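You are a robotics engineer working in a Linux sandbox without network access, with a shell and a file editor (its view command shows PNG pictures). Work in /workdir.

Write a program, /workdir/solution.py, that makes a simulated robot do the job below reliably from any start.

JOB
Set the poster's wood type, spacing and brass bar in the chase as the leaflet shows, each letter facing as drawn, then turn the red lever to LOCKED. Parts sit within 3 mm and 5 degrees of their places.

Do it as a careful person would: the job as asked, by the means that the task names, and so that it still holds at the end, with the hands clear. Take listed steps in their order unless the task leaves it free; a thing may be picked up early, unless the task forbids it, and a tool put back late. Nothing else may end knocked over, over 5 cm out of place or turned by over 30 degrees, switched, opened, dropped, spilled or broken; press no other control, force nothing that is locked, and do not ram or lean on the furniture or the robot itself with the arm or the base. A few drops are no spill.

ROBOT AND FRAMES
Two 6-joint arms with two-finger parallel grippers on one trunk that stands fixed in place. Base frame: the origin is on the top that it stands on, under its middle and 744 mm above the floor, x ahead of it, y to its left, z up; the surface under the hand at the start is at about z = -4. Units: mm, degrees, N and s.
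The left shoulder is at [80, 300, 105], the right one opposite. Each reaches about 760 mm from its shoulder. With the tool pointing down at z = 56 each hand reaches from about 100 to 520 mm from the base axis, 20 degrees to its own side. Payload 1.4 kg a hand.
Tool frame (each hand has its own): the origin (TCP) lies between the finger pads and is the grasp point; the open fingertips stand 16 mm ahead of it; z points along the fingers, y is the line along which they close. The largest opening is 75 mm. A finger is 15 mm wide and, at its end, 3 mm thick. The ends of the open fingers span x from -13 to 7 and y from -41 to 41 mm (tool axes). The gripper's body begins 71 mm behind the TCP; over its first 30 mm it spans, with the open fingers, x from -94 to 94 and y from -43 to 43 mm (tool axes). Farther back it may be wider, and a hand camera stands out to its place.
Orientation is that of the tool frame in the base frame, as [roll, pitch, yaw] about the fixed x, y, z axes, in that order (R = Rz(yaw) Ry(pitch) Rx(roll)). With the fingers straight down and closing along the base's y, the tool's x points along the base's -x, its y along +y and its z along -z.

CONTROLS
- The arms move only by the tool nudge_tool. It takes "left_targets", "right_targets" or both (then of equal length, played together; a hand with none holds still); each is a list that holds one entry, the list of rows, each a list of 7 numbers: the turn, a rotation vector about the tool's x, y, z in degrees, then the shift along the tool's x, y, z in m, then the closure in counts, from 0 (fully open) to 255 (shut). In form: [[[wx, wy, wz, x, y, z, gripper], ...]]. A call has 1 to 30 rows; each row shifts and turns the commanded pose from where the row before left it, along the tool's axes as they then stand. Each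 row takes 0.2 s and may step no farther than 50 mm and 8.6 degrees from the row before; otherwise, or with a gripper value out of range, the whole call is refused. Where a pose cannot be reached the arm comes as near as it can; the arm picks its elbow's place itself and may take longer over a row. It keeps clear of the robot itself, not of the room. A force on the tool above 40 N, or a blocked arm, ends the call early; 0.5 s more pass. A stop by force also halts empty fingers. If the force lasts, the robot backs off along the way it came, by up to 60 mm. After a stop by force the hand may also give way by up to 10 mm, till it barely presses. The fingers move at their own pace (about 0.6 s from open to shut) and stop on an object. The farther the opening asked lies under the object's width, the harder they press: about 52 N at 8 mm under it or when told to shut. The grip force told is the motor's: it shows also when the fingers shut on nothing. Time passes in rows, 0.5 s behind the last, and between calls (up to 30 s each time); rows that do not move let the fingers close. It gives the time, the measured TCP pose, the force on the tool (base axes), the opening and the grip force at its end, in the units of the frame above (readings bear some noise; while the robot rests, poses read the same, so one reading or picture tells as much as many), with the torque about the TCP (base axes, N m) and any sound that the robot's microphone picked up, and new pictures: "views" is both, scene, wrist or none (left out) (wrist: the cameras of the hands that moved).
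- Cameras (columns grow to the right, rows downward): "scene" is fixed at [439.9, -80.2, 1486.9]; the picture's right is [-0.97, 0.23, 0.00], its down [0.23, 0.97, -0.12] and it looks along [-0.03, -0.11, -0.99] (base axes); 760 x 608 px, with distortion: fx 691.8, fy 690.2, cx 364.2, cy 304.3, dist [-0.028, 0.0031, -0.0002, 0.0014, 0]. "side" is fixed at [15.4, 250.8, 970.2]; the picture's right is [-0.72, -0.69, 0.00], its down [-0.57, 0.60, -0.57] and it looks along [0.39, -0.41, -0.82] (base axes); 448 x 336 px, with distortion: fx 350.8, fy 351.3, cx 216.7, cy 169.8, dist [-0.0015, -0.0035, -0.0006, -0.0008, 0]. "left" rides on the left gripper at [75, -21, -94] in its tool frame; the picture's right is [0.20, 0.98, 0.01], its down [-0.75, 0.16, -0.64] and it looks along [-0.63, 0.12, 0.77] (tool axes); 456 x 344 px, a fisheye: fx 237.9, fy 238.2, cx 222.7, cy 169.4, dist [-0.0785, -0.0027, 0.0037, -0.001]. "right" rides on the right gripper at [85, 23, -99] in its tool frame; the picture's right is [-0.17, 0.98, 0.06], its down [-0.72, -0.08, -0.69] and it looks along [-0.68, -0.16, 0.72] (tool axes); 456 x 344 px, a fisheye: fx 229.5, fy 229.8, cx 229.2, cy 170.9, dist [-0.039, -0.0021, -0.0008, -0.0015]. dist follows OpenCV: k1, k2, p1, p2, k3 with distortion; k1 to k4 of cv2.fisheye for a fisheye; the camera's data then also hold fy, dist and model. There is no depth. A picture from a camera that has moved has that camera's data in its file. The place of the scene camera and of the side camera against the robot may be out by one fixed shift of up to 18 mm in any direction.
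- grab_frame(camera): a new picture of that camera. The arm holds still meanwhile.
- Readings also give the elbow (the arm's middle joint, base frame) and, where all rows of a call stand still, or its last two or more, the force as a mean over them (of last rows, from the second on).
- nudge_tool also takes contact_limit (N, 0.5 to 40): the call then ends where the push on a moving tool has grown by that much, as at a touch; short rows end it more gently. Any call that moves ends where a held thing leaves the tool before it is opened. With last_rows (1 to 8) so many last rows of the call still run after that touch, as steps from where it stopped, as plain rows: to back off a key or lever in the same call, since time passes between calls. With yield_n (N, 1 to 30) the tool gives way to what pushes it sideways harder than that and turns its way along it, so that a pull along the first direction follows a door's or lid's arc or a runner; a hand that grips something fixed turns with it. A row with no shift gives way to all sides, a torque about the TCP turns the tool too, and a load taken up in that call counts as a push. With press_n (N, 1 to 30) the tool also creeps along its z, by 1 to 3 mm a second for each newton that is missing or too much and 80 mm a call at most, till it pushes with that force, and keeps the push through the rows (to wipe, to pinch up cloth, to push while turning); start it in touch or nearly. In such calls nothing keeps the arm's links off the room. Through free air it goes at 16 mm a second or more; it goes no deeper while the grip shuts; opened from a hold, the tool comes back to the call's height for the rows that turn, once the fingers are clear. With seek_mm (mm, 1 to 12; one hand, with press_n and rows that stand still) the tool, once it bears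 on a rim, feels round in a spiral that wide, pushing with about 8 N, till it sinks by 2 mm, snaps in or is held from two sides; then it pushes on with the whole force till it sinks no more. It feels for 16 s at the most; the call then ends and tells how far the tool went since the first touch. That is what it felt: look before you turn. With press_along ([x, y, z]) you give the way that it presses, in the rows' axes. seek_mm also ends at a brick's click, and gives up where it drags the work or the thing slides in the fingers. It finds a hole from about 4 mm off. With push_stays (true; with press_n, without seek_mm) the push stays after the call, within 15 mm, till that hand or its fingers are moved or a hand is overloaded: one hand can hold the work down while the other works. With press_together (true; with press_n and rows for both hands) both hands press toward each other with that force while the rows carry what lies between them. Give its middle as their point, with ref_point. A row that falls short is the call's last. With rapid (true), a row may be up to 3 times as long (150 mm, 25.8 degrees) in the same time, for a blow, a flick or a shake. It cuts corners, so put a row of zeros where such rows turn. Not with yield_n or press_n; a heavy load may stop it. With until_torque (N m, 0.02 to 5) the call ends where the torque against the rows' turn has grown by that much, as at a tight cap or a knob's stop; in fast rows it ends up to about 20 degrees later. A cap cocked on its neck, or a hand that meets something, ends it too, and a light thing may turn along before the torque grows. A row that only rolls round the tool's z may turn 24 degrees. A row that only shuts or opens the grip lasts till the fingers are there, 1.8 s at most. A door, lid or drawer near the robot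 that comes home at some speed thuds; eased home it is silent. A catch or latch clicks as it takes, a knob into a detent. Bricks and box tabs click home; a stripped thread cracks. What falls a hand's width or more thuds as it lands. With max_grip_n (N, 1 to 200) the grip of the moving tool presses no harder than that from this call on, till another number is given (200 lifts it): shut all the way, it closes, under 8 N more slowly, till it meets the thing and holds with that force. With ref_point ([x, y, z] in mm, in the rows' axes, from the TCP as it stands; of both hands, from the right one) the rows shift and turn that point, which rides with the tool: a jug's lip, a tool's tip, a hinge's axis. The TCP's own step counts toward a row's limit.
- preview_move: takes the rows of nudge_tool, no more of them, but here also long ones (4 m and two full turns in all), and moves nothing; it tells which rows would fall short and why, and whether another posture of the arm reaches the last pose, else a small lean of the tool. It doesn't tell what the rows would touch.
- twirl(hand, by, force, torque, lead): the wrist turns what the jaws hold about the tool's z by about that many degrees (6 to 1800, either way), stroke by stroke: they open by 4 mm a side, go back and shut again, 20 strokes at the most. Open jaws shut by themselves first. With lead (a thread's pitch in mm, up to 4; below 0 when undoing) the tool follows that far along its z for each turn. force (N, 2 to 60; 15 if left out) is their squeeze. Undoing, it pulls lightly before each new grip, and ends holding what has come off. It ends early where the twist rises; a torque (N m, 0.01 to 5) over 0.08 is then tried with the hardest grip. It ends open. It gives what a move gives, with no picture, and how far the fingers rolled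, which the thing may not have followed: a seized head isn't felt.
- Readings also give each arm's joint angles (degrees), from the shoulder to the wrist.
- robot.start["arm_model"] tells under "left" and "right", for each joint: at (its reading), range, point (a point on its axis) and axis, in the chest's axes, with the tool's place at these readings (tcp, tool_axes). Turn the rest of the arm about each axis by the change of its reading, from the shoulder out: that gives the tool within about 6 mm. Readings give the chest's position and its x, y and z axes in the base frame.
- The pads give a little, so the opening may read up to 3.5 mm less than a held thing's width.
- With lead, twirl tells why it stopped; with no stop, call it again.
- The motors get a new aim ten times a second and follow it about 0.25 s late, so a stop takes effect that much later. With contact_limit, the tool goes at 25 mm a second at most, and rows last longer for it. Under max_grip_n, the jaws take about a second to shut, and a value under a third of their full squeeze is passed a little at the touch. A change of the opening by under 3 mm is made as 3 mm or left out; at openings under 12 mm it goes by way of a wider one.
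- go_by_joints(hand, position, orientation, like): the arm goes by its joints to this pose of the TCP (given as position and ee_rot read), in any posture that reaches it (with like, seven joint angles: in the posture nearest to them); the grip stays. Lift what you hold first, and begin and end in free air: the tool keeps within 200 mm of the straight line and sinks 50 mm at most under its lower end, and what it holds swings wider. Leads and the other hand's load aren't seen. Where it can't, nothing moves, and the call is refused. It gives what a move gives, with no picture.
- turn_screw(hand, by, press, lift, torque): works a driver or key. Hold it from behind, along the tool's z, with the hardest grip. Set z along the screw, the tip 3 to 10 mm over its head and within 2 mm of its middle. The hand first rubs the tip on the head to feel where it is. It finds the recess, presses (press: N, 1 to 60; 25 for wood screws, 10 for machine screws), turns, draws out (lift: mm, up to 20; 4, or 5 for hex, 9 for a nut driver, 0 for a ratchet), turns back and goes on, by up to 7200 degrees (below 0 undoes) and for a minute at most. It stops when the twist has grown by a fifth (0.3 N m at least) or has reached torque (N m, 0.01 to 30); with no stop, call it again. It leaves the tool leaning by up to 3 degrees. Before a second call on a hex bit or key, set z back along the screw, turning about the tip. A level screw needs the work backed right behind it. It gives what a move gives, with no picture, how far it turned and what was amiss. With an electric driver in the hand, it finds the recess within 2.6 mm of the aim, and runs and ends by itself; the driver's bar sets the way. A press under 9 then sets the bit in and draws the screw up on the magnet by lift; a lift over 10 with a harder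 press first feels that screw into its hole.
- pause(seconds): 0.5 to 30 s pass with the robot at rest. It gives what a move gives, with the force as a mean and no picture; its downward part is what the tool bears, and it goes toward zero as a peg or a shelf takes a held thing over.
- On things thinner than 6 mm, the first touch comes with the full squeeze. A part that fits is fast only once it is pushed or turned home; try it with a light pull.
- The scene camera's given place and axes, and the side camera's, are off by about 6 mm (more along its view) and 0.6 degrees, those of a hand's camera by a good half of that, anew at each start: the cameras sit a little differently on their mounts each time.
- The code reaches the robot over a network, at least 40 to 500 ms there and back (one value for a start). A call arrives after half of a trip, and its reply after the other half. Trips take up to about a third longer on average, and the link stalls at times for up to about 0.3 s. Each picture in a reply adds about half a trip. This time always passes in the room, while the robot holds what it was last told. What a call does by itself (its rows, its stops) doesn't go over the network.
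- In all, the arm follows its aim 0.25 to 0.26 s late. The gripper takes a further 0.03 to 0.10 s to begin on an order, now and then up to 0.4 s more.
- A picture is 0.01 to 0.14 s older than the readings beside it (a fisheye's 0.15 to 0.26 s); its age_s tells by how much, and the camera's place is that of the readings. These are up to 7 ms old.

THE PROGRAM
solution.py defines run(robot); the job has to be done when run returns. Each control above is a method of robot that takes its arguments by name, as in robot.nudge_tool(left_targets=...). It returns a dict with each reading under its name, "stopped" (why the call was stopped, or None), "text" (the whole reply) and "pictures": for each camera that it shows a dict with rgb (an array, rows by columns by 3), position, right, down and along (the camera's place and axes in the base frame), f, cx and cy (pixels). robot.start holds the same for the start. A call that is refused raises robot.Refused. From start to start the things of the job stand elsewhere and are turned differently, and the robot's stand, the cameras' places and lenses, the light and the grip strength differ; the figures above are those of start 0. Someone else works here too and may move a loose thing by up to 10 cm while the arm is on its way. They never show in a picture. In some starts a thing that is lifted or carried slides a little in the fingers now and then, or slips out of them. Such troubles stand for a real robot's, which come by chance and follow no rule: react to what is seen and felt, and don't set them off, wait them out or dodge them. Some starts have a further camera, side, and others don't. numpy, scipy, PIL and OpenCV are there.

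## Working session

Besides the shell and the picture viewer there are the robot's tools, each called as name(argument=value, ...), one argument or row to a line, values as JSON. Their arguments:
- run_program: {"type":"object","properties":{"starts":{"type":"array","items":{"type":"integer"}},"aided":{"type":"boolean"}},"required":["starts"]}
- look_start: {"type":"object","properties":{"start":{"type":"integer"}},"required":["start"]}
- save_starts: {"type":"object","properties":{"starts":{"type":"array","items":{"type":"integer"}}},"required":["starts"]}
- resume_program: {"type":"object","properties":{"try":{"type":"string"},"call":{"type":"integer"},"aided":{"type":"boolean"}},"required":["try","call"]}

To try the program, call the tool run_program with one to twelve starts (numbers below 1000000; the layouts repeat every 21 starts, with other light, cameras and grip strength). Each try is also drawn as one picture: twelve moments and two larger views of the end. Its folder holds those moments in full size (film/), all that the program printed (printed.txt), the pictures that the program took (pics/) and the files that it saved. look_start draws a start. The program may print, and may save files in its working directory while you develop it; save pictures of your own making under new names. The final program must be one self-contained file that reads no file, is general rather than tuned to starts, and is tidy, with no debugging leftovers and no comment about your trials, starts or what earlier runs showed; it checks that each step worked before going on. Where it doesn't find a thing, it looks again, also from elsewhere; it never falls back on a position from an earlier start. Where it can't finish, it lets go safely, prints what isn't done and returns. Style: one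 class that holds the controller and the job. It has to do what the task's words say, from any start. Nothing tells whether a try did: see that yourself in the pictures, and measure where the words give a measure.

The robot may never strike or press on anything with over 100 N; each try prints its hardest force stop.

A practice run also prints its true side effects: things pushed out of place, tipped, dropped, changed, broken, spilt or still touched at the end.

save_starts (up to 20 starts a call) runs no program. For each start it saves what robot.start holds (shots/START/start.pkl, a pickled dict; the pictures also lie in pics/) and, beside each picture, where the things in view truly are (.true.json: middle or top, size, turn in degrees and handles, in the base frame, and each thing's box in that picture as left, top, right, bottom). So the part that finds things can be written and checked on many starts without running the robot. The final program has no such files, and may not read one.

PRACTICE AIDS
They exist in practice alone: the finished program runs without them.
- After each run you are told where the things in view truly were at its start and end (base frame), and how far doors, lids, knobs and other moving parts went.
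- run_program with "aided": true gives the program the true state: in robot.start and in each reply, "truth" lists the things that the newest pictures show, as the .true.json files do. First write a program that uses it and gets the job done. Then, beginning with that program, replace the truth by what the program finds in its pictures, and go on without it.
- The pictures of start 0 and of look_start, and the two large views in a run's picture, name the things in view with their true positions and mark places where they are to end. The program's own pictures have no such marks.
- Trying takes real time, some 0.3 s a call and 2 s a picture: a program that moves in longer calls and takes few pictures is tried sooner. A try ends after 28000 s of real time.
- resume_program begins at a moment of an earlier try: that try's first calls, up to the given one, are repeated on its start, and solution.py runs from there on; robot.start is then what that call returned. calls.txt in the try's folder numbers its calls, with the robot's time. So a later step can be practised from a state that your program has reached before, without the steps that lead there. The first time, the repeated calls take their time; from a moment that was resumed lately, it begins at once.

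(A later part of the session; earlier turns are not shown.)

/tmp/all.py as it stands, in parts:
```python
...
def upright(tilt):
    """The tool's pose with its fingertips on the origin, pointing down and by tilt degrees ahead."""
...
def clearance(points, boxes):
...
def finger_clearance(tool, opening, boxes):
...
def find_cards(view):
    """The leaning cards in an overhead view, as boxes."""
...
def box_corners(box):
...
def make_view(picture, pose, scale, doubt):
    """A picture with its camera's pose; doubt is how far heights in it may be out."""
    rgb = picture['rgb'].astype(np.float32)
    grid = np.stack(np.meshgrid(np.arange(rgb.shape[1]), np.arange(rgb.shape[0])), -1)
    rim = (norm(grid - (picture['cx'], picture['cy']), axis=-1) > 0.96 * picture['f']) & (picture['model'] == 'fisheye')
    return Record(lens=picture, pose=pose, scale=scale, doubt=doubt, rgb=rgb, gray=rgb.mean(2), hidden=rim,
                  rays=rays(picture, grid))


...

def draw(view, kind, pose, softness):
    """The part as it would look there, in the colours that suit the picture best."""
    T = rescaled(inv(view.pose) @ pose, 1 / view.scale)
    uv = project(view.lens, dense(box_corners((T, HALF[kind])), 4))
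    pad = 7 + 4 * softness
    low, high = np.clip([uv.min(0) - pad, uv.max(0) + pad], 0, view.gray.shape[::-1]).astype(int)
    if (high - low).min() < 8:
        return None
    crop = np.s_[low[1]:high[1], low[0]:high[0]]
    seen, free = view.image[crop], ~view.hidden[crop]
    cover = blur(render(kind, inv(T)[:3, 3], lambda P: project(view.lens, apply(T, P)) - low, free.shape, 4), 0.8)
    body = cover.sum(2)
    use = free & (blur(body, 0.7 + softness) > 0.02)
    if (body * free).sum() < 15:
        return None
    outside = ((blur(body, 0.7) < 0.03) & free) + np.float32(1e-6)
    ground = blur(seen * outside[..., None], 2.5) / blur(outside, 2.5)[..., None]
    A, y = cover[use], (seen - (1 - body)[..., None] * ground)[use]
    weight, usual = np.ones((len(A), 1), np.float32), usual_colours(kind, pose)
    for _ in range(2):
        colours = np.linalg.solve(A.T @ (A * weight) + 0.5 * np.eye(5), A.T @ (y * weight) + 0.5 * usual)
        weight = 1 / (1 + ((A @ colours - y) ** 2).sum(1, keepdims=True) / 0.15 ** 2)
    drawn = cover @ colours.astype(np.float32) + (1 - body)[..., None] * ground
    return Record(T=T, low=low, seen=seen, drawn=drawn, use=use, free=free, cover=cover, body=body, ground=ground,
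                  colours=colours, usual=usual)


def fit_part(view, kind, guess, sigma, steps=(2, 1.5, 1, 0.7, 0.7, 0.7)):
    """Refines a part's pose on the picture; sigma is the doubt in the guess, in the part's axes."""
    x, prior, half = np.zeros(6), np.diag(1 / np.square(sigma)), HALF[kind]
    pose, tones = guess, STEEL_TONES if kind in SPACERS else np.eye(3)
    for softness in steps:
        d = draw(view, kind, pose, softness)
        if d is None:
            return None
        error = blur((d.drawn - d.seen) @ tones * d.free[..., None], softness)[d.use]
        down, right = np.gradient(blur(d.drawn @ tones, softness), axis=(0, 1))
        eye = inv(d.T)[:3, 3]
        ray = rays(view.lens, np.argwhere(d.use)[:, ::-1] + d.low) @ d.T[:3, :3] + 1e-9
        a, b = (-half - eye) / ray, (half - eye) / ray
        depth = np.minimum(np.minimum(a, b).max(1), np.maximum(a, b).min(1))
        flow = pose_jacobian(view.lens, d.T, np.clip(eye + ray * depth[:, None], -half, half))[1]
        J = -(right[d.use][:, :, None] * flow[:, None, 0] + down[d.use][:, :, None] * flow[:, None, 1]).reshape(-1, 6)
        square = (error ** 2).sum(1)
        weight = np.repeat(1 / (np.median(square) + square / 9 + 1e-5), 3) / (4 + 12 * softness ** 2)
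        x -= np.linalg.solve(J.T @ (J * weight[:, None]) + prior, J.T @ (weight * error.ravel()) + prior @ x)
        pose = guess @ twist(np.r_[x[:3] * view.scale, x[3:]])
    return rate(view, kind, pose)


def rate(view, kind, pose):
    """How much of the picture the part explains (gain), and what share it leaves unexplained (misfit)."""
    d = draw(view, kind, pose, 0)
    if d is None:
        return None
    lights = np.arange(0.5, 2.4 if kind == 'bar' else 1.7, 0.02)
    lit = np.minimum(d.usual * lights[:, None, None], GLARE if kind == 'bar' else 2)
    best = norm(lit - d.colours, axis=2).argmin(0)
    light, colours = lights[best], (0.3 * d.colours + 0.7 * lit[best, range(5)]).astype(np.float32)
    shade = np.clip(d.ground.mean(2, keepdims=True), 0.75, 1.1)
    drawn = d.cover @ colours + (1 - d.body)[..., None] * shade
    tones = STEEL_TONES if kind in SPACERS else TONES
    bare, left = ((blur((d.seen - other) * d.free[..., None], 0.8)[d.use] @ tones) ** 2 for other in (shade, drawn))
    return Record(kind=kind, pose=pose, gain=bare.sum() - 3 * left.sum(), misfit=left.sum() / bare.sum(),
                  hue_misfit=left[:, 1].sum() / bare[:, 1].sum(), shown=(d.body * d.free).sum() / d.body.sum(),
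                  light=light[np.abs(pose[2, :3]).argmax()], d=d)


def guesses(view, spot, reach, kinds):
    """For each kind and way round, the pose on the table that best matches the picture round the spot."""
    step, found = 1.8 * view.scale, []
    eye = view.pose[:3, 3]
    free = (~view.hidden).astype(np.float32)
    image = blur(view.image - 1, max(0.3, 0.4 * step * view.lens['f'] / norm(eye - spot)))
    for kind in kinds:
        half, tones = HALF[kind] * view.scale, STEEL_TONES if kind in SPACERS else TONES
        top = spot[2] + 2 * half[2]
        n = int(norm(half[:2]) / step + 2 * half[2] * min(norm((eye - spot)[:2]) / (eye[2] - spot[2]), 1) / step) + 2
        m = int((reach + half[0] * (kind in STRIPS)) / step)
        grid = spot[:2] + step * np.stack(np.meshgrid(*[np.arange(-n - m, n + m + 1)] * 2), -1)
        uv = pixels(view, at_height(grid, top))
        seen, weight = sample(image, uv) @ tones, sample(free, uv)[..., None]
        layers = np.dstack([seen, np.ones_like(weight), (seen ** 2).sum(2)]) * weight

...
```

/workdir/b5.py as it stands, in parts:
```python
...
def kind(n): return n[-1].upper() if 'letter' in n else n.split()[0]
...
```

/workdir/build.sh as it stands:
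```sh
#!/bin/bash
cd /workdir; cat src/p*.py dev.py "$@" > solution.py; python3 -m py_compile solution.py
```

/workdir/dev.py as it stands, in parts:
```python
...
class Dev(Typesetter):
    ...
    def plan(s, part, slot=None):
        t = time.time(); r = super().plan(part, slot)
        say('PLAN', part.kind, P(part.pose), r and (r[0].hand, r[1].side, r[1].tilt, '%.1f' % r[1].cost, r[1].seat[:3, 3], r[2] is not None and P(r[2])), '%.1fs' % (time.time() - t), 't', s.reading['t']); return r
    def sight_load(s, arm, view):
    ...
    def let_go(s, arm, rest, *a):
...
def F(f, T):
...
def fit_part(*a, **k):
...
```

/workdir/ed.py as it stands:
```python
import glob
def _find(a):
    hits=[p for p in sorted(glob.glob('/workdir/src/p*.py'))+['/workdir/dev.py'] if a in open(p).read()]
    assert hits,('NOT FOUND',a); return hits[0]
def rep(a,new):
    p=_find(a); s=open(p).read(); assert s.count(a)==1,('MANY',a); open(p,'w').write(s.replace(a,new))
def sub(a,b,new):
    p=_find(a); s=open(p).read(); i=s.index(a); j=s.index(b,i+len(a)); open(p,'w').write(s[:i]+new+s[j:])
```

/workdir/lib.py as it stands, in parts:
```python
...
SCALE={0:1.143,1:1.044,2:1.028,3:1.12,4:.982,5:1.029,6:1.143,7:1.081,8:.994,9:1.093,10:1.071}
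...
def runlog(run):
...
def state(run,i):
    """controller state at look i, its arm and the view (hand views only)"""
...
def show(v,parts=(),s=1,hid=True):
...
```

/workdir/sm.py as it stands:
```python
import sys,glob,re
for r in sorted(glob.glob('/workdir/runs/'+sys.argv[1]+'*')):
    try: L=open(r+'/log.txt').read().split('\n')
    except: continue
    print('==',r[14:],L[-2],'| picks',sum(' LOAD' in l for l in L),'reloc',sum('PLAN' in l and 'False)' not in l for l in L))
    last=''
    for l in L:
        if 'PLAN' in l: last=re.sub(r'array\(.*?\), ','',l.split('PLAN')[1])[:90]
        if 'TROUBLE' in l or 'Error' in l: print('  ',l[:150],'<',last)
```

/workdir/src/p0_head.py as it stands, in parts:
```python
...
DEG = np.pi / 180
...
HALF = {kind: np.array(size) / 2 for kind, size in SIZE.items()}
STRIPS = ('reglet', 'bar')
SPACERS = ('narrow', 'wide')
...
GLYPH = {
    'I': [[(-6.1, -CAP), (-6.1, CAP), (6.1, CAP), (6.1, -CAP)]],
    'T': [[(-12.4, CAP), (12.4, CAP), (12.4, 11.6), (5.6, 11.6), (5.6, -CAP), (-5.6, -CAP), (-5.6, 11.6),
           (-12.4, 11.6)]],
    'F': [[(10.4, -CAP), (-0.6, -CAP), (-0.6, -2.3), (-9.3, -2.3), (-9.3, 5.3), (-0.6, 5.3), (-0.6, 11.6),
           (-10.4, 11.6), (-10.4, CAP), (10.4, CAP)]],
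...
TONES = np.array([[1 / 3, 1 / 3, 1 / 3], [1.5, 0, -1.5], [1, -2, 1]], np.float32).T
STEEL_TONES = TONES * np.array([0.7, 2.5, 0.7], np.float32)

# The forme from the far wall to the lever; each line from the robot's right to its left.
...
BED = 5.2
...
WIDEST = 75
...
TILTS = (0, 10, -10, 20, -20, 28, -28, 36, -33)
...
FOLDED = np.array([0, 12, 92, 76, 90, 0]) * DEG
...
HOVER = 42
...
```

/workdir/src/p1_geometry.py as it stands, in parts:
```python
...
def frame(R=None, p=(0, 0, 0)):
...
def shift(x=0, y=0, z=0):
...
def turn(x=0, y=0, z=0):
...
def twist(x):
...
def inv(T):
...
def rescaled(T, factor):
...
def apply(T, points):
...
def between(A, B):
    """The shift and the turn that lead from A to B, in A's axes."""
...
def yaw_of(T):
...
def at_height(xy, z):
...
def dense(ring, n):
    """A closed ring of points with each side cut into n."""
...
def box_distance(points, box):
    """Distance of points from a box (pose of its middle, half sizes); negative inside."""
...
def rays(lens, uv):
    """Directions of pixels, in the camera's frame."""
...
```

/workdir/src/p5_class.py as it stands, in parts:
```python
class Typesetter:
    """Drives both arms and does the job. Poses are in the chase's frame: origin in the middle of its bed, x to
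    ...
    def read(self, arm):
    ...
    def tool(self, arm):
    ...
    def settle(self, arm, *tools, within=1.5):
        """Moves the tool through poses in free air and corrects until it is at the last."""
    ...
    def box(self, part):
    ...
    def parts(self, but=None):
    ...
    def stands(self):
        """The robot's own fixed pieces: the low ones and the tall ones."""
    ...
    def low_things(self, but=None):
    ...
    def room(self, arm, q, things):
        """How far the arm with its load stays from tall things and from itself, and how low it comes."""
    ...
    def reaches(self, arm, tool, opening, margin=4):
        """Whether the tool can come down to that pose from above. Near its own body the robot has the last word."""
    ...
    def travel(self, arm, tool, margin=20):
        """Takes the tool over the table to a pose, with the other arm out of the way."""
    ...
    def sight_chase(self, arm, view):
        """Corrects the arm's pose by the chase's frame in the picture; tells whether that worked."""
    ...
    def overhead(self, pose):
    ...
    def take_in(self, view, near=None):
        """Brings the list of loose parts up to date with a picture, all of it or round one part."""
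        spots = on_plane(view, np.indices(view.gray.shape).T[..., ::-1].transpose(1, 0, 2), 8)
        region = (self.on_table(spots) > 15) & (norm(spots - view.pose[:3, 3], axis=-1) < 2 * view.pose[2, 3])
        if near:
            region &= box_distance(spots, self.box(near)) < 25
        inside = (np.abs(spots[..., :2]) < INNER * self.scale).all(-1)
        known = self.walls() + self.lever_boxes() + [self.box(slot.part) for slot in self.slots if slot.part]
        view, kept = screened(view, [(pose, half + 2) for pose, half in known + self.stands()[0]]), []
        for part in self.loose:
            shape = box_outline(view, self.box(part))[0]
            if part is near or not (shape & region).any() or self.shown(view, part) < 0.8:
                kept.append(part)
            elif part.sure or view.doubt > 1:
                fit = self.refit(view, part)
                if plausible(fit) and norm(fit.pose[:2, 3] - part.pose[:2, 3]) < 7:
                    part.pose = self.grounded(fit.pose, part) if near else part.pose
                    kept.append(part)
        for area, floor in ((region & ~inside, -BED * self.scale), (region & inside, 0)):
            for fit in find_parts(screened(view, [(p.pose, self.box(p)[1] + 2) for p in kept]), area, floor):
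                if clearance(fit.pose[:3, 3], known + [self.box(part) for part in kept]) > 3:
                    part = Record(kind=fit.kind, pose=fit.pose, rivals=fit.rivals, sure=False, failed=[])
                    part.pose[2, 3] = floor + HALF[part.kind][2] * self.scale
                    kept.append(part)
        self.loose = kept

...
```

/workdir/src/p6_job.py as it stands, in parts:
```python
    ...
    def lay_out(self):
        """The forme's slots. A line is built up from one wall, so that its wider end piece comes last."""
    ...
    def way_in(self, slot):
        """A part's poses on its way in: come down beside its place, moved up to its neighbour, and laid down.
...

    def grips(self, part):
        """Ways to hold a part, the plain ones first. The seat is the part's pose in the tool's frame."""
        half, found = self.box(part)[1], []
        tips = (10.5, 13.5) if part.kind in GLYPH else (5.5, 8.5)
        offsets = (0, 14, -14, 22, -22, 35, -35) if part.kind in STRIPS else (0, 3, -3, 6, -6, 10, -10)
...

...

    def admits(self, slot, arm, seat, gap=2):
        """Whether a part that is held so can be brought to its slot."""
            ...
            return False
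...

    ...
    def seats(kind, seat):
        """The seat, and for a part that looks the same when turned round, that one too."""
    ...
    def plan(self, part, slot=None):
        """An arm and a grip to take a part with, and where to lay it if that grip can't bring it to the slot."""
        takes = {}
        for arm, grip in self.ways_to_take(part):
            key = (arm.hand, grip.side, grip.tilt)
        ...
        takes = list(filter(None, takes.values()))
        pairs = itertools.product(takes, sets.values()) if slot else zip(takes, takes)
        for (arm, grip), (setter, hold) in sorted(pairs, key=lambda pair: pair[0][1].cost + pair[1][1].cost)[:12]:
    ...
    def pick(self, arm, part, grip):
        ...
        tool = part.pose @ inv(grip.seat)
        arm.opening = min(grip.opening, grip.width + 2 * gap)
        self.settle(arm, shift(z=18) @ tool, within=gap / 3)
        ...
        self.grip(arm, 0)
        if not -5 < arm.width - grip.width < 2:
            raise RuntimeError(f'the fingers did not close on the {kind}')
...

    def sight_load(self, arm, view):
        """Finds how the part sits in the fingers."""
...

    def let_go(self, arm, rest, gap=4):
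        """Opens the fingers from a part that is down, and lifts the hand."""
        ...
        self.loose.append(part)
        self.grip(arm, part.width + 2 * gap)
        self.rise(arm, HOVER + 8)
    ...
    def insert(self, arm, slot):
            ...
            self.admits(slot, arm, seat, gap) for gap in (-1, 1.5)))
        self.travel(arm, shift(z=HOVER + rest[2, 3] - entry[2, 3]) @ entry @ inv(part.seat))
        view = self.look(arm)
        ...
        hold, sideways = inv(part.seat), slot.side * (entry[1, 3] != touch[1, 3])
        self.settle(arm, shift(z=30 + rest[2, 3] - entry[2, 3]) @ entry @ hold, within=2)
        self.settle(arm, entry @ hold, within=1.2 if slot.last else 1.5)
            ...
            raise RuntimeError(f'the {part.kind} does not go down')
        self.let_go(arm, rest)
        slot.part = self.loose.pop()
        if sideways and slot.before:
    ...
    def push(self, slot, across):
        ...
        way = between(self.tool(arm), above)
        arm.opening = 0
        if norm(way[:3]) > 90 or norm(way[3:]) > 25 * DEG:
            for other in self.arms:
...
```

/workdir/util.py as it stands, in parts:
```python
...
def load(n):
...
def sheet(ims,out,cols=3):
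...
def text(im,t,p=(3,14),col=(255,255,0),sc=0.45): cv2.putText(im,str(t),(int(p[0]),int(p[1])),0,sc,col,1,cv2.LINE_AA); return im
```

run_program(
  starts=[0,1,2,5],
)

```text
start 0: the program ran to its end; ended at 324 s after 140 calls; force stops 0; side effects: none; picture: runs/011_start0/film.png
truly, at the start (base frame, mm): poster letter p middle [569.0, -585.0, 8.0], turned -178.0 degrees; poster letter r middle [349.0, 126.0, 8.0], turned -49.0 degrees; poster letter i middle [199.0, -48.0, 8.0], turned 46.0 degrees; poster letter n middle [587.0, -511.0, 8.0], turned -57.0 degrees; poster letter t middle [326.0, -387.0, 8.0], turned 172.0 degrees; narrow spacing block middle [466.0, 90.0, 4.0], turned 88.0 degrees; reglet strip middle [376.0, -614.0, 4.0], turned -130.0 degrees; poster letter f middle [301.0, 171.0, 8.0], turned 124.0 degrees; poster letter a middle [303.0, -45.0, 8.0], turned -178.0 degrees; poster letter i middle [141.0, -281.0, 8.0], turned -63.0 degrees; poster letter r middle [128.0, -483.0, 8.0], turned 111.0 degrees; wide spacing block middle [126.0, -18.0, 4.0], turned 0.0 degrees; reglet strip middle [380.0, -496.0, 4.0], turned 178.0 degrees; poster letter m middle [264.0, -391.0, 8.0], turned -76.0 degrees; poster letter a middle [220.0, -712.0, 8.0], turned 159.0 degrees; poster letter y middle [222.0, 56.0, 8.0], turned -136.0 degrees
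truly, at the end (base frame, mm): poster letter p middle [569.0, -585.0, 8.0], turned -178.0 degrees; poster letter r middle [349.0, 126.0, 8.0], turned -49.0 degrees; poster letter i middle [199.0, -48.0, 8.0], turned 46.0 degrees; poster letter n middle [587.0, -511.0, 8.0], turned -57.0 degrees; poster letter t middle [439.0, -181.0, 14.0], turned -84.0 degrees; narrow spacing block middle [466.0, 90.0, 4.0], turned 88.0 degrees; reglet strip middle [376.0, -614.0, 4.0], turned -130.0 degrees; poster letter f middle [301.0, 171.0, 8.0], turned 124.0 degrees; poster letter a middle [303.0, -45.0, 8.0], turned -178.0 degrees; poster letter i middle [141.0, -281.0, 8.0], turned -63.0 degrees; poster letter r middle [128.0, -483.0, 8.0], turned 111.0 degrees; wide spacing block middle [126.0, -18.0, 4.0], turned 0.0 degrees; reglet strip middle [380.0, -496.0, 4.0], turned 178.0 degrees; poster letter m middle [264.0, -391.0, 8.0], turned -76.0 degrees; poster letter a middle [220.0, -712.0, 8.0], turned 159.0 degrees; poster letter y middle [222.0, 56.0, 8.0], turned -136.0 degrees
Stopped: the N cannot be taken. Not set: narrow, T, N, I, R, P, reglet, F, A, I, R, wide, reglet, 9, narrow, Y, A, M, bar. The lever is not locked.

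start 1: the program ran to its end; ended at 553 s after 575 calls; force stops 0; side effects: none; picture: runs/011_start1/film.png
truly, at the start (base frame, mm): poster letter p middle [390.0, -94.0, 2.0], turned -100.0 degrees; poster letter r middle [336.0, 200.0, 2.0], turned -78.0 degrees; poster letter i middle [455.0, -106.0, 2.0], turned -17.0 degrees; poster letter n middle [426.0, -559.0, 2.0], turned -166.0 degrees; poster letter t middle [226.0, 179.0, 2.0], turned 156.0 degrees; narrow spacing block middle [37.0, -127.0, -2.0], turned 74.0 degrees; reglet strip middle [337.0, 129.0, -2.0], turned 18.0 degrees; poster letter f middle [294.0, -486.0, 2.0], turned -144.0 degrees; poster letter a middle [192.0, 63.0, 2.0], turned 22.0 degrees; poster letter i middle [122.0, -379.0, 2.0], turned -128.0 degrees; poster letter r middle [323.0, -416.0, 2.0], turned -86.0 degrees; wide spacing block middle [221.0, -669.0, -2.0], turned 135.0 degrees; reglet strip middle [246.0, -589.0, -2.0], turned -4.0 degrees; poster letter m middle [412.0, -441.0, 2.0], turned -65.0 degrees; poster letter a middle [420.0, -379.0, 2.0], turned -87.0 degrees; poster letter y middle [332.0, -43.0, 2.0], turned -29.0 degrees
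truly, at the end (base frame, mm): poster letter p middle [372.0, -285.0, 7.0], turned -90.0 degrees; poster letter r middle [336.0, 200.0, 2.0], turned -78.0 degrees; poster letter i middle [372.0, -235.0, 7.0], turned 91.0 degrees; poster letter n middle [371.0, -211.0, 7.0], turned 91.0 degrees; poster letter t middle [371.0, -181.0, 7.0], turned -89.0 degrees; narrow spacing block middle [369.0, -158.0, 3.0], turned -89.0 degrees; reglet strip middle [337.0, 129.0, -2.0], turned 18.0 degrees; poster letter f middle [294.0, -486.0, 2.0], turned -144.0 degrees; poster letter a middle [192.0, 63.0, 2.0], turned 22.0 degrees; poster letter i middle [122.0, -379.0, 2.0], turned -128.0 degrees; poster letter r middle [371.0, -257.0, 7.0], turned -89.0 degrees; wide spacing block middle [221.0, -669.0, -2.0], turned 135.0 degrees; reglet strip middle [246.0, -589.0, -2.0], turned -4.0 degrees; poster letter m middle [412.0, -441.0, 2.0], turned -65.0 degrees; poster letter a middle [420.0, -379.0, 2.0], turned -87.0 degrees; poster letter y middle [332.0, -43.0, 2.0], turned -29.0 degrees
(line)
           ~~~~~~~~~~~~~~^^^^^^
  File "solution.py", line 1463, in push_home
    arm = self.push(slot, across * self.scale)
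  File "solution.py", line 1629, in push
    r = super().push(slot, *a); say(' PUSHED', slot.kind, '%.1f' % (slot.part.pose[0, 3] - slot.pose[0, 3])); return r
  File "solution.py", line 1443, in push
    arm, tool = self.stance((behind, np.clip(y, -edge, edge), tip), (np.pi / 2, -np.pi / 2))
                ~~~~~~~~~~~^^^^^^^^^^^^^^^^^^^^^^^^^^^^^^^^^^^^^^^^^^^^^^^^^^^^^^^^^^^^^^^^^
TypeError: Typesetter.stance() missing 1 required positional argument: 'opening'

start 2: the program ran to its end; ended at 415 s after 190 calls; force stops 0; side effects: none; picture: runs/011_start2/film.png
truly, at the start (base frame, mm): poster letter p middle [366.0, -21.0, 3.0], turned -17.0 degrees; poster letter r middle [254.0, -19.0, 3.0], turned 5.0 degrees; poster letter i middle [149.0, 443.0, 3.0], turned 165.0 degrees; poster letter n middle [82.0, -42.0, 3.0], turned 162.0 degrees; poster letter t middle [440.0, 325.0, 3.0], turned -166.0 degrees; narrow spacing block middle [425.0, 64.0, -1.0], turned -137.0 degrees; reglet strip middle [447.0, 439.0, -1.0], turned -90.0 degrees; poster letter f middle [127.0, 192.0, 3.0], turned -110.0 degrees; poster letter a middle [305.0, -265.0, 3.0], turned 49.0 degrees; poster letter i middle [320.0, 327.0, 3.0], turned 178.0 degrees; poster letter r middle [499.0, 410.0, 3.0], turned -179.0 degrees; wide spacing block middle [341.0, 54.0, -1.0], turned 166.0 degrees; reglet strip middle [218.0, -139.0, -1.0], turned -151.0 degrees; poster letter m middle [336.0, 430.0, 3.0], turned 10.0 degrees; poster letter a middle [249.0, 47.0, 3.0], turned -125.0 degrees; poster letter y middle [305.0, 544.0, 3.0], turned 133.0 degrees
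truly, at the end (base frame, mm): poster letter p middle [397.0, 137.0, 8.0], turned -93.0 degrees; poster letter r middle [401.0, 164.0, 8.0], turned -93.0 degrees; poster letter i middle [149.0, 443.0, 3.0], turned 165.0 degrees; poster letter n middle [402.0, 210.0, 8.0], turned 87.0 degrees; poster letter t middle [403.0, 239.0, 8.0], turned -93.0 degrees; narrow spacing block middle [404.0, 262.0, 4.0], turned 87.0 degrees; reglet strip middle [447.0, 439.0, -1.0], turned -90.0 degrees; poster letter a middle [305.0, -265.0, 3.0], turned 49.0 degrees; poster letter i middle [399.0, 186.0, 8.0], turned 87.0 degrees; poster letter r middle [499.0, 410.0, 3.0], turned -179.0 degrees; wide spacing block middle [341.0, 54.0, -1.0], turned 166.0 degrees; reglet strip middle [218.0, -139.0, -1.0], turned -151.0 degrees; poster letter m middle [336.0, 430.0, 3.0], turned 10.0 degrees; poster letter a middle [249.0, 47.0, 3.0], turned -125.0 degrees; poster letter y middle [305.0, 544.0, 3.0], turned 133.0 degrees; narrow spacing block middle [205.0, -56.0, -1.0], turned -2.0 degrees
(line)
           ~~~~~~~~~~~~~~^^^^^^
  File "solution.py", line 1463, in push_home
    arm = self.push(slot, across * self.scale)
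  File "solution.py", line 1629, in push
    r = super().push(slot, *a); say(' PUSHED', slot.kind, '%.1f' % (slot.part.pose[0, 3] - slot.pose[0, 3])); return r
  File "solution.py", line 1443, in push
    arm, tool = self.stance((behind, np.clip(y, -edge, edge), tip), (np.pi / 2, -np.pi / 2))
                ~~~~~~~~~~~^^^^^^^^^^^^^^^^^^^^^^^^^^^^^^^^^^^^^^^^^^^^^^^^^^^^^^^^^^^^^^^^^
TypeError: Typesetter.stance() missing 1 required positional argument: 'opening'

start 5: the program ran to its end; ended at 423 s after 177 calls; force stops 0; side effects: none; picture: runs/011_start5/film.png
truly, at the start (base frame, mm): poster letter p middle [96.0, -7.0, 11.0], turned 169.0 degrees; poster letter r middle [491.0, -328.0, 11.0], turned 8.0 degrees; poster letter i middle [396.0, -188.0, 11.0], turned -10.0 degrees; poster letter n middle [326.0, -281.0, 11.0], turned 63.0 degrees; poster letter t middle [267.0, -251.0, 11.0], turned 164.0 degrees; narrow spacing block middle [333.0, -196.0, 7.0], turned -168.0 degrees; reglet strip middle [267.0, -496.0, 7.0], turned -61.0 degrees; poster letter f middle [370.0, 145.0, 11.0], turned 136.0 degrees; poster letter a middle [397.0, -325.0, 11.0], turned -65.0 degrees; poster letter i middle [184.0, 66.0, 11.0], turned 150.0 degrees; poster letter r middle [220.0, 246.0, 11.0], turned 46.0 degrees; wide spacing block middle [210.0, 168.0, 7.0], turned 178.0 degrees; reglet strip middle [340.0, -479.0, 7.0], turned 96.0 degrees; poster letter m middle [314.0, -339.0, 11.0], turned 47.0 degrees; poster letter a middle [191.0, 332.0, 11.0], turned -161.0 degrees; poster letter y middle [37.0, 132.0, 11.0], turned -148.0 degrees
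truly, at the end (base frame, mm): poster letter p middle [96.0, -7.0, 11.0], turned 169.0 degrees; poster letter r middle [491.0, -328.0, 11.0], turned 8.0 degrees; poster letter i middle [396.0, -188.0, 11.0], turned -10.0 degrees; poster letter n middle [326.0, -281.0, 11.0], turned 63.0 degrees; poster letter t middle [267.0, -251.0, 11.0], turned 164.0 degrees; narrow spacing block middle [333.0, -198.0, 7.0], turned -84.0 degrees; reglet strip middle [267.0, -496.0, 7.0], turned -61.0 degrees; poster letter f middle [370.0, 145.0, 11.0], turned 136.0 degrees; poster letter a middle [397.0, -325.0, 11.0], turned -65.0 degrees; poster letter i middle [184.0, 66.0, 11.0], turned 150.0 degrees; poster letter r middle [220.0, 246.0, 11.0], turned 46.0 degrees; wide spacing block middle [210.0, 168.0, 7.0], turned 178.0 degrees; reglet strip middle [340.0, -479.0, 7.0], turned 96.0 degrees; poster letter m middle [314.0, -339.0, 11.0], turned 47.0 degrees; poster letter a middle [191.0, 332.0, 11.0], turned -161.0 degrees; poster letter y middle [37.0, 132.0, 11.0], turned -148.0 degrees
Stopped: the narrow does not sit well in the fingers. Not set: narrow, T, N, I, R, P, reglet, F, A, I, R, wide, reglet, 9, narrow, Y, A, M, bar. The lever is not locked.
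```

```bash
cd /workdir; python3 sm.py 011
```

```text
== 011_start0 140 time 299 in calls 202 sim 323.9 | picks 4 reloc 6
   60 TROUBLE the narrow is not where it was <  narrow (143.4 312.0 2.1 y81.9 t0.2) ('right', 0, 36, '3.6', False) 1.1s t 131.9
   64 TROUBLE the narrow is not where it was <  narrow (147.1 322.1 2.1 y71.4 t0.8) ('right', 0, 28, '2.8', False) 0.3s t 178.1
   81 TROUBLE the narrow does not sit well in the fingers <  narrow (-244.5 -295.6 2.1 y106.7 t0.1) ('right', 2, 0, '0.0', False) 1.2s t 189.3
   129 TROUBLE the N cannot be taken <  N (201.6 -295.5 6.6 y117.2 t1.2) None 0.4s t 303.8
   130 TROUBLE the N cannot be taken <  N (201.6 -295.5 6.6 y117.2 t1.2) None 0.4s t 305.2
   131 TROUBLE the N cannot be taken <  N (201.6 -295.5 6.6 y117.2 t1.2) None 0.4s t 306.5
   132 TROUBLE the N cannot be taken <  N (201.6 -295.5 6.6 y117.2 t1.2) None 0.4s t 307.8
   133 TROUBLE the N cannot be taken <  N (201.6 -295.5 6.6 y117.2 t1.2) None 0.4s t 309.0
   134 TROUBLE the N cannot be taken <  N (201.6 -295.5 6.6 y117.2 t1.2) None 0.4s t 310.2
== 011_start1 575 time 492 in calls 379 sim 553.1 | picks 10 reloc 2
   508 TROUBLE the I has slid too far in the fingers <  I (164.4 116.0 6.0 y163.1 t0.0) ('right', 2, 10, '1.0', False) 0.2s t 420.3
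   TypeError: Typesetter.stance() missing 1 required positional argument: 'opening' <  P (100.0 129.2 6.0 y-99.7 t0.4) ('right', 2, 0, '0.7', False) 0.2s t 520.4
== 011_start2 190 time 377 in calls 280 sim 414.7 | picks 6 reloc 0
   TypeError: Typesetter.stance() missing 1 required positional argument: 'opening' <  P (57.7 -218.0 5.9 y-13.9 t0.7) ('left', 0, 10, '1.0', False) 0.2s t 374.1
== 011_start5 177 time 367 in calls 274 sim 422.4 | picks 12 reloc 0
   66 TROUBLE the narrow does not sit well in the fingers <  narrow (0.4 -147.0 1.9 y4.7 t0.2) ('right', 0, 10, '1.0', False) 0.3s t 148.6
   85 TROUBLE the narrow does not sit well in the fingers <  narrow (-0.7 -150.7 1.9 y89.8 t0.0) ('right', 0, 10, '1.0', False) 0.2s t 216.9
   104 TROUBLE the narrow does not sit well in the fingers <  narrow (-0.1 -150.0 1.9 y89.8 t0.0) ('right', 0, 10, '1.0', False) 0.2s t 256.0
   123 TROUBLE the narrow does not sit well in the fingers <  narrow (0.7 -149.6 1.9 y90.1 t0.0) ('right', 0, 10, '1.0', False) 0.2s t 294.4
   145 TROUBLE the narrow does not sit well in the fingers <  narrow (0.8 -151.1 1.9 y89.6 t0.0) ('right', 0, 10, '1.0', False) 0.2s t 333.3
   164 TROUBLE the narrow does not sit well in the fingers <  narrow (0.3 -150.2 1.9 y90.0 t0.0) ('right', 0, 10, '1.0', False) 0.2s t 375.4
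```

```bash
cd /workdir && cat > chk.py <<'E'
import ast,sys,glob,builtins
src=''.join(open(f).read() for f in sorted(glob.glob('/workdir/src/p*.py'))); t=ast.parse(src); F={};M={}
for n in t.body:
    if isinstance(n,ast.FunctionDef): F[n.name]=n
    if isinstance(n,ast.ClassDef): M={m.name:m for m in n.body if isinstance(m,ast.FunctionDef)}
attrs={n.attr for n in ast.walk(t) if isinstance(n,ast.Attribute) and isinstance(n.ctx,ast.Store) and getattr(n.value,'id','')=='self'}
for c in ast.walk(t):
    if isinstance(c,ast.Attribute) and getattr(c.value,'id','')=='self' and c.attr not in M and c.attr not in attrs: print(c.lineno,'no attr',c.attr)
    if not isinstance(c,ast.Call): continue
    f=F.get(getattr(c.func,'id',None)); own=0
    if isinstance(c.func,ast.Attribute) and getattr(c.func.value,'id','')=='self': f=M.get(c.func.attr); own=f and not f.decorator_list
    if not f or any(isinstance(a,ast.Starred) for a in c.args): continue
    names=[a.arg for a in f.args.args][int(own):]; need=names[:len(names)-len(f.args.defaults)]; kw={k.arg for k in c.keywords}
    if set(need[len(c.args):])-kw or (len(c.args)>len(names) and not f.args.vararg) or kw-{None}-set(names+[a.arg for a in f.args.kwonlyargs]): print(c.lineno,'arity',f.name)
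G={n.id for s in t.body if not isinstance(s,(ast.FunctionDef,ast.ClassDef)) for n in ast.walk(s) if isinstance(n,ast.Name) and isinstance(n.ctx,ast.Store)}
I={a.asname or a.name for s in t.body if isinstance(s,(ast.Import,ast.ImportFrom)) for a in s.names}
used={n.id for n in ast.walk(t) if isinstance(n,ast.Name) and isinstance(n.ctx,ast.Load)}|{n.attr for n in ast.walk(t) if isinstance(n,ast.Attribute)}
for f in list(F.values())+list(M.values()):
    st={n.id for n in ast.walk(f) if isinstance(n,ast.Name) and isinstance(n.ctx,ast.Store)}; ld={n.id for n in ast.walk(f) if isinstance(n,ast.Name) and isinstance(n.ctx,ast.Load)}
    loc=st|{n.arg for n in ast.walk(f) if isinstance(n,ast.arg)}|{n.name for n in ast.walk(f) if isinstance(n,(ast.FunctionDef,ast.ExceptHandler))}
    u=ld-loc-G-I-set(F)-set(dir(builtins))-{'Typesetter'}
    if u: print(f.name,'undefined',u)
    if len(sys.argv)>1 and st-ld-{'_'}: print(f.name,'unused',st-ld-{'_'})
if len(sys.argv)>1:
    print('unused',[n for n in [*G,*I,*F,*M] if n not in used]); print('long',[i+1 for i,l in enumerate(src.split('\n')) if len(l)>120])
E
echo 'python3 chk.py' >> build.sh; python3 chk.py
grep "LOAD\|refit narrow" runs/011_start[05]/log.txt | cut -c10-150 | head -14; awk '$1>=505 && $1<=508' runs/011_start1/log.txt | grep LOAD
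cat > vw.py <<'E'
from lib import *
import sys
ims=[]
for a in sys.argv[1:]:
    if '_' in a: run=a.replace('_','_start'); V=runlog(run)[2]; continue
    i=min(range(len(V)),key=lambda k:abs(V[k][0]-int(a))); d,arm,v=state(run,i)
    if arm is None:
        v=d.overhead(rescaled(d.scene,d.scale)); d2=state(run,min(i+1,len(V)-1))[0]; ims.append(show(v,d2.parts())); continue
    if norm(d.tool(arm)[:2,3])<130: d.sight_chase(arm,v)
    ps=d.parts()+([Record(kind=arm.load.kind,pose=d.tool(arm)@arm.load.seat)] if arm.load else [])
    ps=[p for p in ps if norm((p.pose-d.tool(arm))[:2,3])<90]
    ims.append(text(show(v,ps,hid=False)[20:250,80:380].copy(),V[i][0]))
sheet(ims,'v/a.png',min(4,len(ims)))
E
python3 vw.py 011_0 60 64 81 011_5 66 85 011_1 508
```

```text
1443 arity stance
find_parts undefined {'DEBUG'}
turn_lever undefined {'say'}
work undefined {'say'}
start0/log.txt:60    refit narrow [ 7.82 -1.07  0.07] [-0.44 -1.97 -3.51] mis 0.73 hue 0.97 shown 1.00 BAD
start0/log.txt:64    refit narrow [-8.68 -1.37  4.98] [ 0.96 -0.43  9.75] mis 0.47 hue 0.76 shown 1.00 BAD
start0/log.txt:71    refit narrow [-4.29  3.31  1.02] [-0.29 -0.08  2.35] mis 0.13 hue 0.19 shown 1.00 ok
start0/log.txt:81  LOAD narrow [-1.18 -0.08 -0.02] [ -0.03 -12.89   0.05] mis 0.19 hue 1.74 shown 0.88 BAD w -0.8
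start0/log.txt:86  LOAD narrow [-2.72  0.64 -2.39] [ 0.11  2.77 -0.03] mis 0.06 hue 0.24 shown 0.89 BAD w -0.8
start0/log.txt:94    refit narrow [-0.06  3.59 -0.27] [-0.14 -0.65 -0.47] mis 0.10 hue 0.21 shown 1.00 ok
start0/log.txt:102  LOAD narrow [ 1.92 -0.55 -3.04] [-0.18 -3.2   0.15] mis 0.18 hue 0.35 shown 0.90 ok w -0.8
start0/log.txt:109    refit narrow [-1.72 -0.6  -2.2 ] [0.16 0.18 0.18] mis 0.06 hue 0.06 shown 1.00 ok
start0/log.txt:119  LOAD T [-1.56  0.17 -1.39] [-0.46 -1.44 -0.33] mis 0.07 hue 0.06 shown 0.90 ok w -0.8
start5/log.txt:59    refit narrow [ 3.29  0.78 -2.11] [ 0.22 -1.02  0.58] mis 0.16 hue 0.43 shown 1.00 ok
start5/log.txt:66  LOAD narrow [0.87 0.24 0.71] [-0.12 16.03 -0.15] mis 0.23 hue 0.21 shown 0.87 BAD w -0.8
start5/log.txt:70  LOAD narrow [-2.33  1.17 -1.97] [-0.8   1.01 -0.58] mis 0.32 hue 0.39 shown 0.90 BAD w -0.8
start5/log.txt:78    refit narrow [ 1.23 -0.49 -1.48] [-0.06  0.66  0.63] mis 0.10 hue 0.09 shown 1.00 ok
start5/log.txt:85  LOAD narrow [-1.5  -0.04 -1.9 ] [-0.2   5.67 -0.22] mis 0.23 hue 0.47 shown 0.90 BAD w -0.8
508  LOAD I [ 3.02 -1.4   6.34] [-0.55  8.33  0.16] mis 0.07 hue 0.07 shown 0.83 ok w -0.8
```

View /workdir/v/a.png

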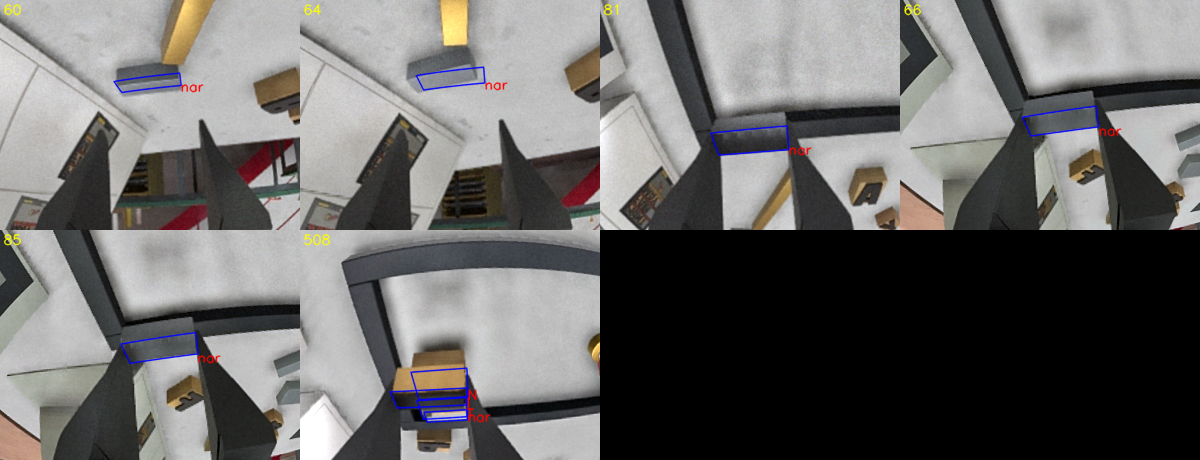

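```bash
cd /workdir && python3 - <<'E'
from ed import *
rep("tip), (np.pi / 2, -np.pi / 2))","tip), (np.pi / 2, -np.pi / 2), 0)")
rep("        arm.opening = 0\n        if norm(way","        if norm(way")
rep("STEEL_TONES = TONES * np.array([0.7, 2.5, 0.7], np.float32)\n","")
rep("def draw(view,",'''def tones_for(view, kind):
    """Steel differs from the table by little more than its cool hue, above all from far overhead."""
    weights = (1, 1, 1) if kind not in SPACERS else (1.3, 1.8, 0.7) if view.close else (0.7, 2.5, 0.7)
    return TONES * np.array(weights, np.float32)


def draw(view,''')
rep("guess, STEEL_TONES if kind in SPACERS else np.eye(3)","guess, tones_for(view, kind) if kind in SPACERS else np.eye(3)")
rep("    tones = STEEL_TONES if kind in SPACERS else TONES\n","    tones = tones_for(view, kind)\n")
rep("view.scale, STEEL_TONES if kind in SPACERS else TONES","view.scale, tones_for(view, kind)")
rep("                  rays=rays(picture, grid))","                  rays=rays(picture, grid), close=picture['model'] == 'fisheye')")
rep("part.sure or view.doubt > 1","part.sure or view.close")
sub("    def grips(self","    def admits(self",'''    def grips(self, part, skews=(0,)):
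        """Ways to hold a part, the plain ones first. The seat is the part's pose in the tool's frame."""
        half, found = self.box(part)[1], []
        tips = (10.5, 13.5) if part.kind in GLYPH else (5.5, 8.5)
        offsets = (0, 14, -14, 22, -22, 35, -35) if part.kind in STRIPS else (0, 3, -3, 6, -6, 10, -10)
        for side, skew, tilt, offset, tip in itertools.product(range(4), skews, TILTS, offsets, tips):
            width, length = 2 * half[1 - side % 2], half[side % 2]
            span = (width + 20 * abs(np.sin(skew * DEG))) / np.cos(skew * DEG)
            if span < WIDEST - 8 and abs(offset) < length - 5:
                tool = (turn(z=side * 90 * DEG) @ shift(offset, 0, tip * self.scale - half[2]) @ turn(z=skew * DEG)
                        @ upright(tilt))
                cost = abs(tilt / 10) ** 1.5 + 3 * abs(offset) / length + (tip - tips[0]) / 1.5 + abs(skew) / 3
                found.append(Record(seat=inv(tool), side=side, skew=skew, tilt=tilt, width=width, span=span, cost=cost))
        return sorted(found, key=lambda grip: grip.cost)

    @staticmethod
    def leeway(grip, pose, things):
        """How far each finger can stand off a part that lies among things; 0 if there is no room."""
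        tool = pose @ inv(grip.seat)
        return next((gap for gap in (8, 5, 3) if all(finger_clearance(tool, grip.span + k * gap, things) > gap / 3
                                                     for k in (2, 1))), 0)

    def ways_to_take(self, part, skews):
        """The arms and grips that can take a part from where it lies, best first."""
        things = [box for box in self.low_things(part) if box_distance(part.pose[:3, 3], box) < 110]
        grips, beyond = [], set()
        for grip in self.grips(part, skews):
            gap = self.leeway(grip, part.pose, things)
            grip.cost += (8 - gap) ** 2 / 6 + 2 * part.failed.count(grip.side)
            grip.opening = min(grip.span + 2 * gap, WIDEST)
            grips += [grip] * (gap > 0)
        for arm, grip in sorted(itertools.product(self.arms, grips), key=lambda way: way[1].cost + way[0].parked / 2):
            alike = (arm.hand, grip.side, grip.skew, grip.tilt, round(grip.seat[0, 3] / 14))
            if alike not in beyond and self.reaches(arm, part.pose @ inv(grip.seat), grip.opening):
                yield arm, grip
            else:
                beyond.add(alike)

''')
sub("        takes = {}\n","        pairs = itertools",'''        takes, sets = {}, {}
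        for arm, grip in self.ways_to_take(part, (0,)):
            if takes and grip.cost > min(best.cost for _, best in takes.values()) + 4.5:
                break
            takes.setdefault((arm.hand, grip.side), (arm, grip))
            if slot and any(self.admits(slot, arm, seat) for seat in self.seats(part.kind, grip.seat)):
                return arm, grip, None
        takes = list(takes.values()) or list(itertools.islice(self.ways_to_take(part, (12, -12, 24, -24)), 2))
        for grip, arm in itertools.product(self.grips(part) if slot and takes else [], self.arms):
            if sets and grip.cost > min(best.cost for _, best in sets.values()) + 2:
                break
            if (arm.hand, grip.side) not in sets and self.admits(slot, arm, grip.seat):
                sets[arm.hand, grip.side] = arm, grip
''')
rep("min(grip.opening, grip.width + 2 * gap)","min(grip.opening, grip.span + 2 * gap)")
rep("if not -5 < arm.width - grip.width < 2:","if not grip.width - 5 < arm.width < grip.span + 2:")
sub("    def sight_load(self","    def let_go(self",'''    def plain_ground(self, arm, tool):
        """A pose near this one from which the hand's camera sees the load against bare ground."""
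        outline = dense(box_corners((tool @ arm.load.seat, self.box(arm.load)[1] + 5)), 3)
        way = outline - (tool @ arm.mount)[:3, 3]
        ground = np.vstack([outline + way * (z - outline[:, 2:]) / np.minimum(way[:, 2:], -1) for z in (0, 15)])
        steps = at_height(list(itertools.product(range(-135, 46, 15), range(-90, 91, 15))), 0)
        things = self.low_things() + self.cards
        clutter = (np.min([box_distance(ground + steps[:, None], box) for box in things], 0) < 4).mean(1)
        for step in steps[np.argsort(norm(steps, axis=1) + 900 * clutter)]:
            if self.reaches(arm, shift(*step[:2], -HOVER) @ tool, arm.load.width, 12):
                return shift(*step) @ tool
        return tool

    def sight_load(self, arm, view):
        """Finds whether the part has slid in the fingers, and how far."""
        part, tool = arm.load, self.tool(arm)
        sigma = np.r_[np.abs(part.seat[:3, :3].T) @ (5, 0.5, 2), np.abs(part.seat[:3, :3].T) @ (0.003, 0.06, 0.003)]
        fit = fit_part(view, part.kind, tool @ part.seat, sigma, (3, 3, 2, 1.5, 1, 0.7, 0.7, 0.7))
        if fit is None or fit.misfit > 0.35:
            raise RuntimeError(f'the {part.kind} does not sit well in the fingers')
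        slid = between(inv(part.seat), inv(fit.pose) @ tool) * (1, 0, 1, 0, 1, 0)
        if part.kind in STRIPS or norm(slid[:3]) > 3 or norm(slid[3:]) > 4 * DEG:
            part.seat = inv(twist(slid)) @ part.seat

''')
rep("        self.travel(arm, shift(z=HOVER + rest[2, 3] - entry[2, 3]) @ entry @ inv(part.seat))","        self.travel(arm, self.plain_ground(arm, shift(z=HOVER + rest[2, 3] - entry[2, 3]) @ entry @ inv(part.seat)))")
rep("self.settle(arm, shift(z=30 + rest[2, 3] - entry[2, 3]) @ entry @ hold, within=2)","self.settle(arm, shift(z=34 + rest[2, 3] - entry[2, 3]) @ entry @ hold, within=2)")
rep("def let_go(self, arm, rest, gap=4):","def let_go(self, arm, rest, gap):")
rep("        self.grip(arm, part.width + 2 * gap)","        self.grip(arm, min(arm.width + 1 + 2 * gap, WIDEST))")
rep("        self.let_go(arm, rest)\n","        self.let_go(arm, rest, 4)\n")
rep("r[1].side, r[1].tilt,","r[1].side, r[1].skew, r[1].tilt,")
E
./build.sh; cat > c9.py <<'E'
from lib import *
import time,sys
from multiprocessing import Pool
cv2.setNumThreads(1)
R=pickle.load(open('det.pkl','rb')); S={x[0]:x[3] for x in pickle.load(open('scenes.pkl','rb')) if x[3] is not None}
def scenario(r):
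    s,v,Ps,D,t,truth=r; Ps=[p[0] for p in Ps]; n=[0]
    def pv(**k): n[0]+=1; return dict(text='')
    d=Typesetter(Record(start=S[s],preview_move=pv)); d.n=n; d.scale=SCALE[s%21]
    C=v.robot@inv(v.pose); C=shift(*C[:2,3])@turn(z=yaw_of(C))
    off=np.median([min((np.array(t['centre'][:2])-(C@p.pose)[:2,3] for p in Ps),key=norm) for t in truth],0); C=shift(*off,truth[0]['foot_top_z'][0]+5)@C
    for a in d.arms: a.base=inv(C); a.q=a.goal=FOLDED-(120*DEG,0,0,0,0,0); a.parked=True
    v.hidden=v.hidden*False; d.cards=find_cards(v); d.table=apply(inv(C),at_height([(600,-720),(600,450),(-80,450),(-80,-720)] if C[1,3]<0 else [(600,-450),(600,720),(-80,720),(-80,-450)],0))[:,:2]
    d.loose=[Record(kind=p.kind,pose=shift(*p.pose[:2,3],(HALF[p.kind][2]-BED)*d.scale)@turn(z=yaw_of(p.pose)),failed=[]) for p in Ps]
    d.loose=[p for p in d.loose if clearance(p.pose[:3,3],d.stands()[0])>5 and (C@p.pose)[0,3]>-50]; d.lay_out(); d.C=C; return d
def work(r):
    d=scenario(r); o='L%d '%(r[0]%21); t0=time.time(); left=list(d.loose)
    for sl in d.slots:
        c=[p for p in left if p.kind==sl.kind]
        if not c: o+='?'+sl.kind+' '; sl.part=Record(kind=sl.kind,pose=sl.pose.copy()); continue
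        p=c[0]; left=[x for x in left if x is not p]; pl=d.plan(p,sl)
        if pl is None: o+='**%s%s** '%(p.kind,(d.C@p.pose)[:2,3].round())
        elif pl[2] is not None:
            o+='%s>%s%d/%d'%(p.kind[:3],pl[0].hand[0],pl[1].tilt,pl[1].skew); p.pose=pl[2]; pl=d.plan(p,sl); o+=' ' if pl and pl[2] is None else '!! '
        elif pl[1].cost>4: o+='%s:%s%d '%(p.kind[:3],pl[0].hand[0],pl[1].tilt)
        d.loose=left; p.pose=d.way_in(sl)[2].copy(); sl.part=p
        if sl.before: sl.before.part.pose=sl.before.pose.copy()
        if sl.last: p.pose=sl.pose.copy()
    return o+' pv %d %.0fs'%(d.n[0],time.time()-t0)
if __name__=='__main__':
    for o in Pool(2).imap(work,R): print(o)
E
python3 c9.py
```

```text
find_parts undefined {'DEBUG'}
turn_lever undefined {'say'}
work undefined {'say'}
L1 T>l0/0 I>r-20/12 R>l0/0 ?I ?wide  pv 37 7s
L10 ?narrow N>l0/-24 P>r0/0 A>r0/0 ?wide ?narrow  pv 17 7s
L2 **narrow[-27. -82.]** ?F wid>l0/0 A>r0/0  pv 37 77s
L7 ?narrow **I[ 613. -464.]** wid>r-10/0 ?9 ?narrow A>l0/0  pv 39 27s
L3 T>l0/0 N>r20/0 ?wide A>l0/0  pv 45 5s
L0 ?T N>r36/-12 R>l0/0 P:r36 I>r-20/24 ?wide ?narrow ?M  pv 18 6s
L4 I>l0/0 F>l20/0 ?A  pv 49 4s
L5 ?narrow R>r0/0 F>l0/0 ?wide 9>l0/0 ?narrow A>l0/0 ?bar  pv 389 13s
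L8 ?narrow T>l-10/0 ?R ?wide ?narrow ?bar  pv 59 4s
L6 nar>r20/0 ?wide nar:l36 Y>l0/0 A>l0/0 ?M  pv 105 49s
L9 ?I A>l0/0  pv 12 3s
```

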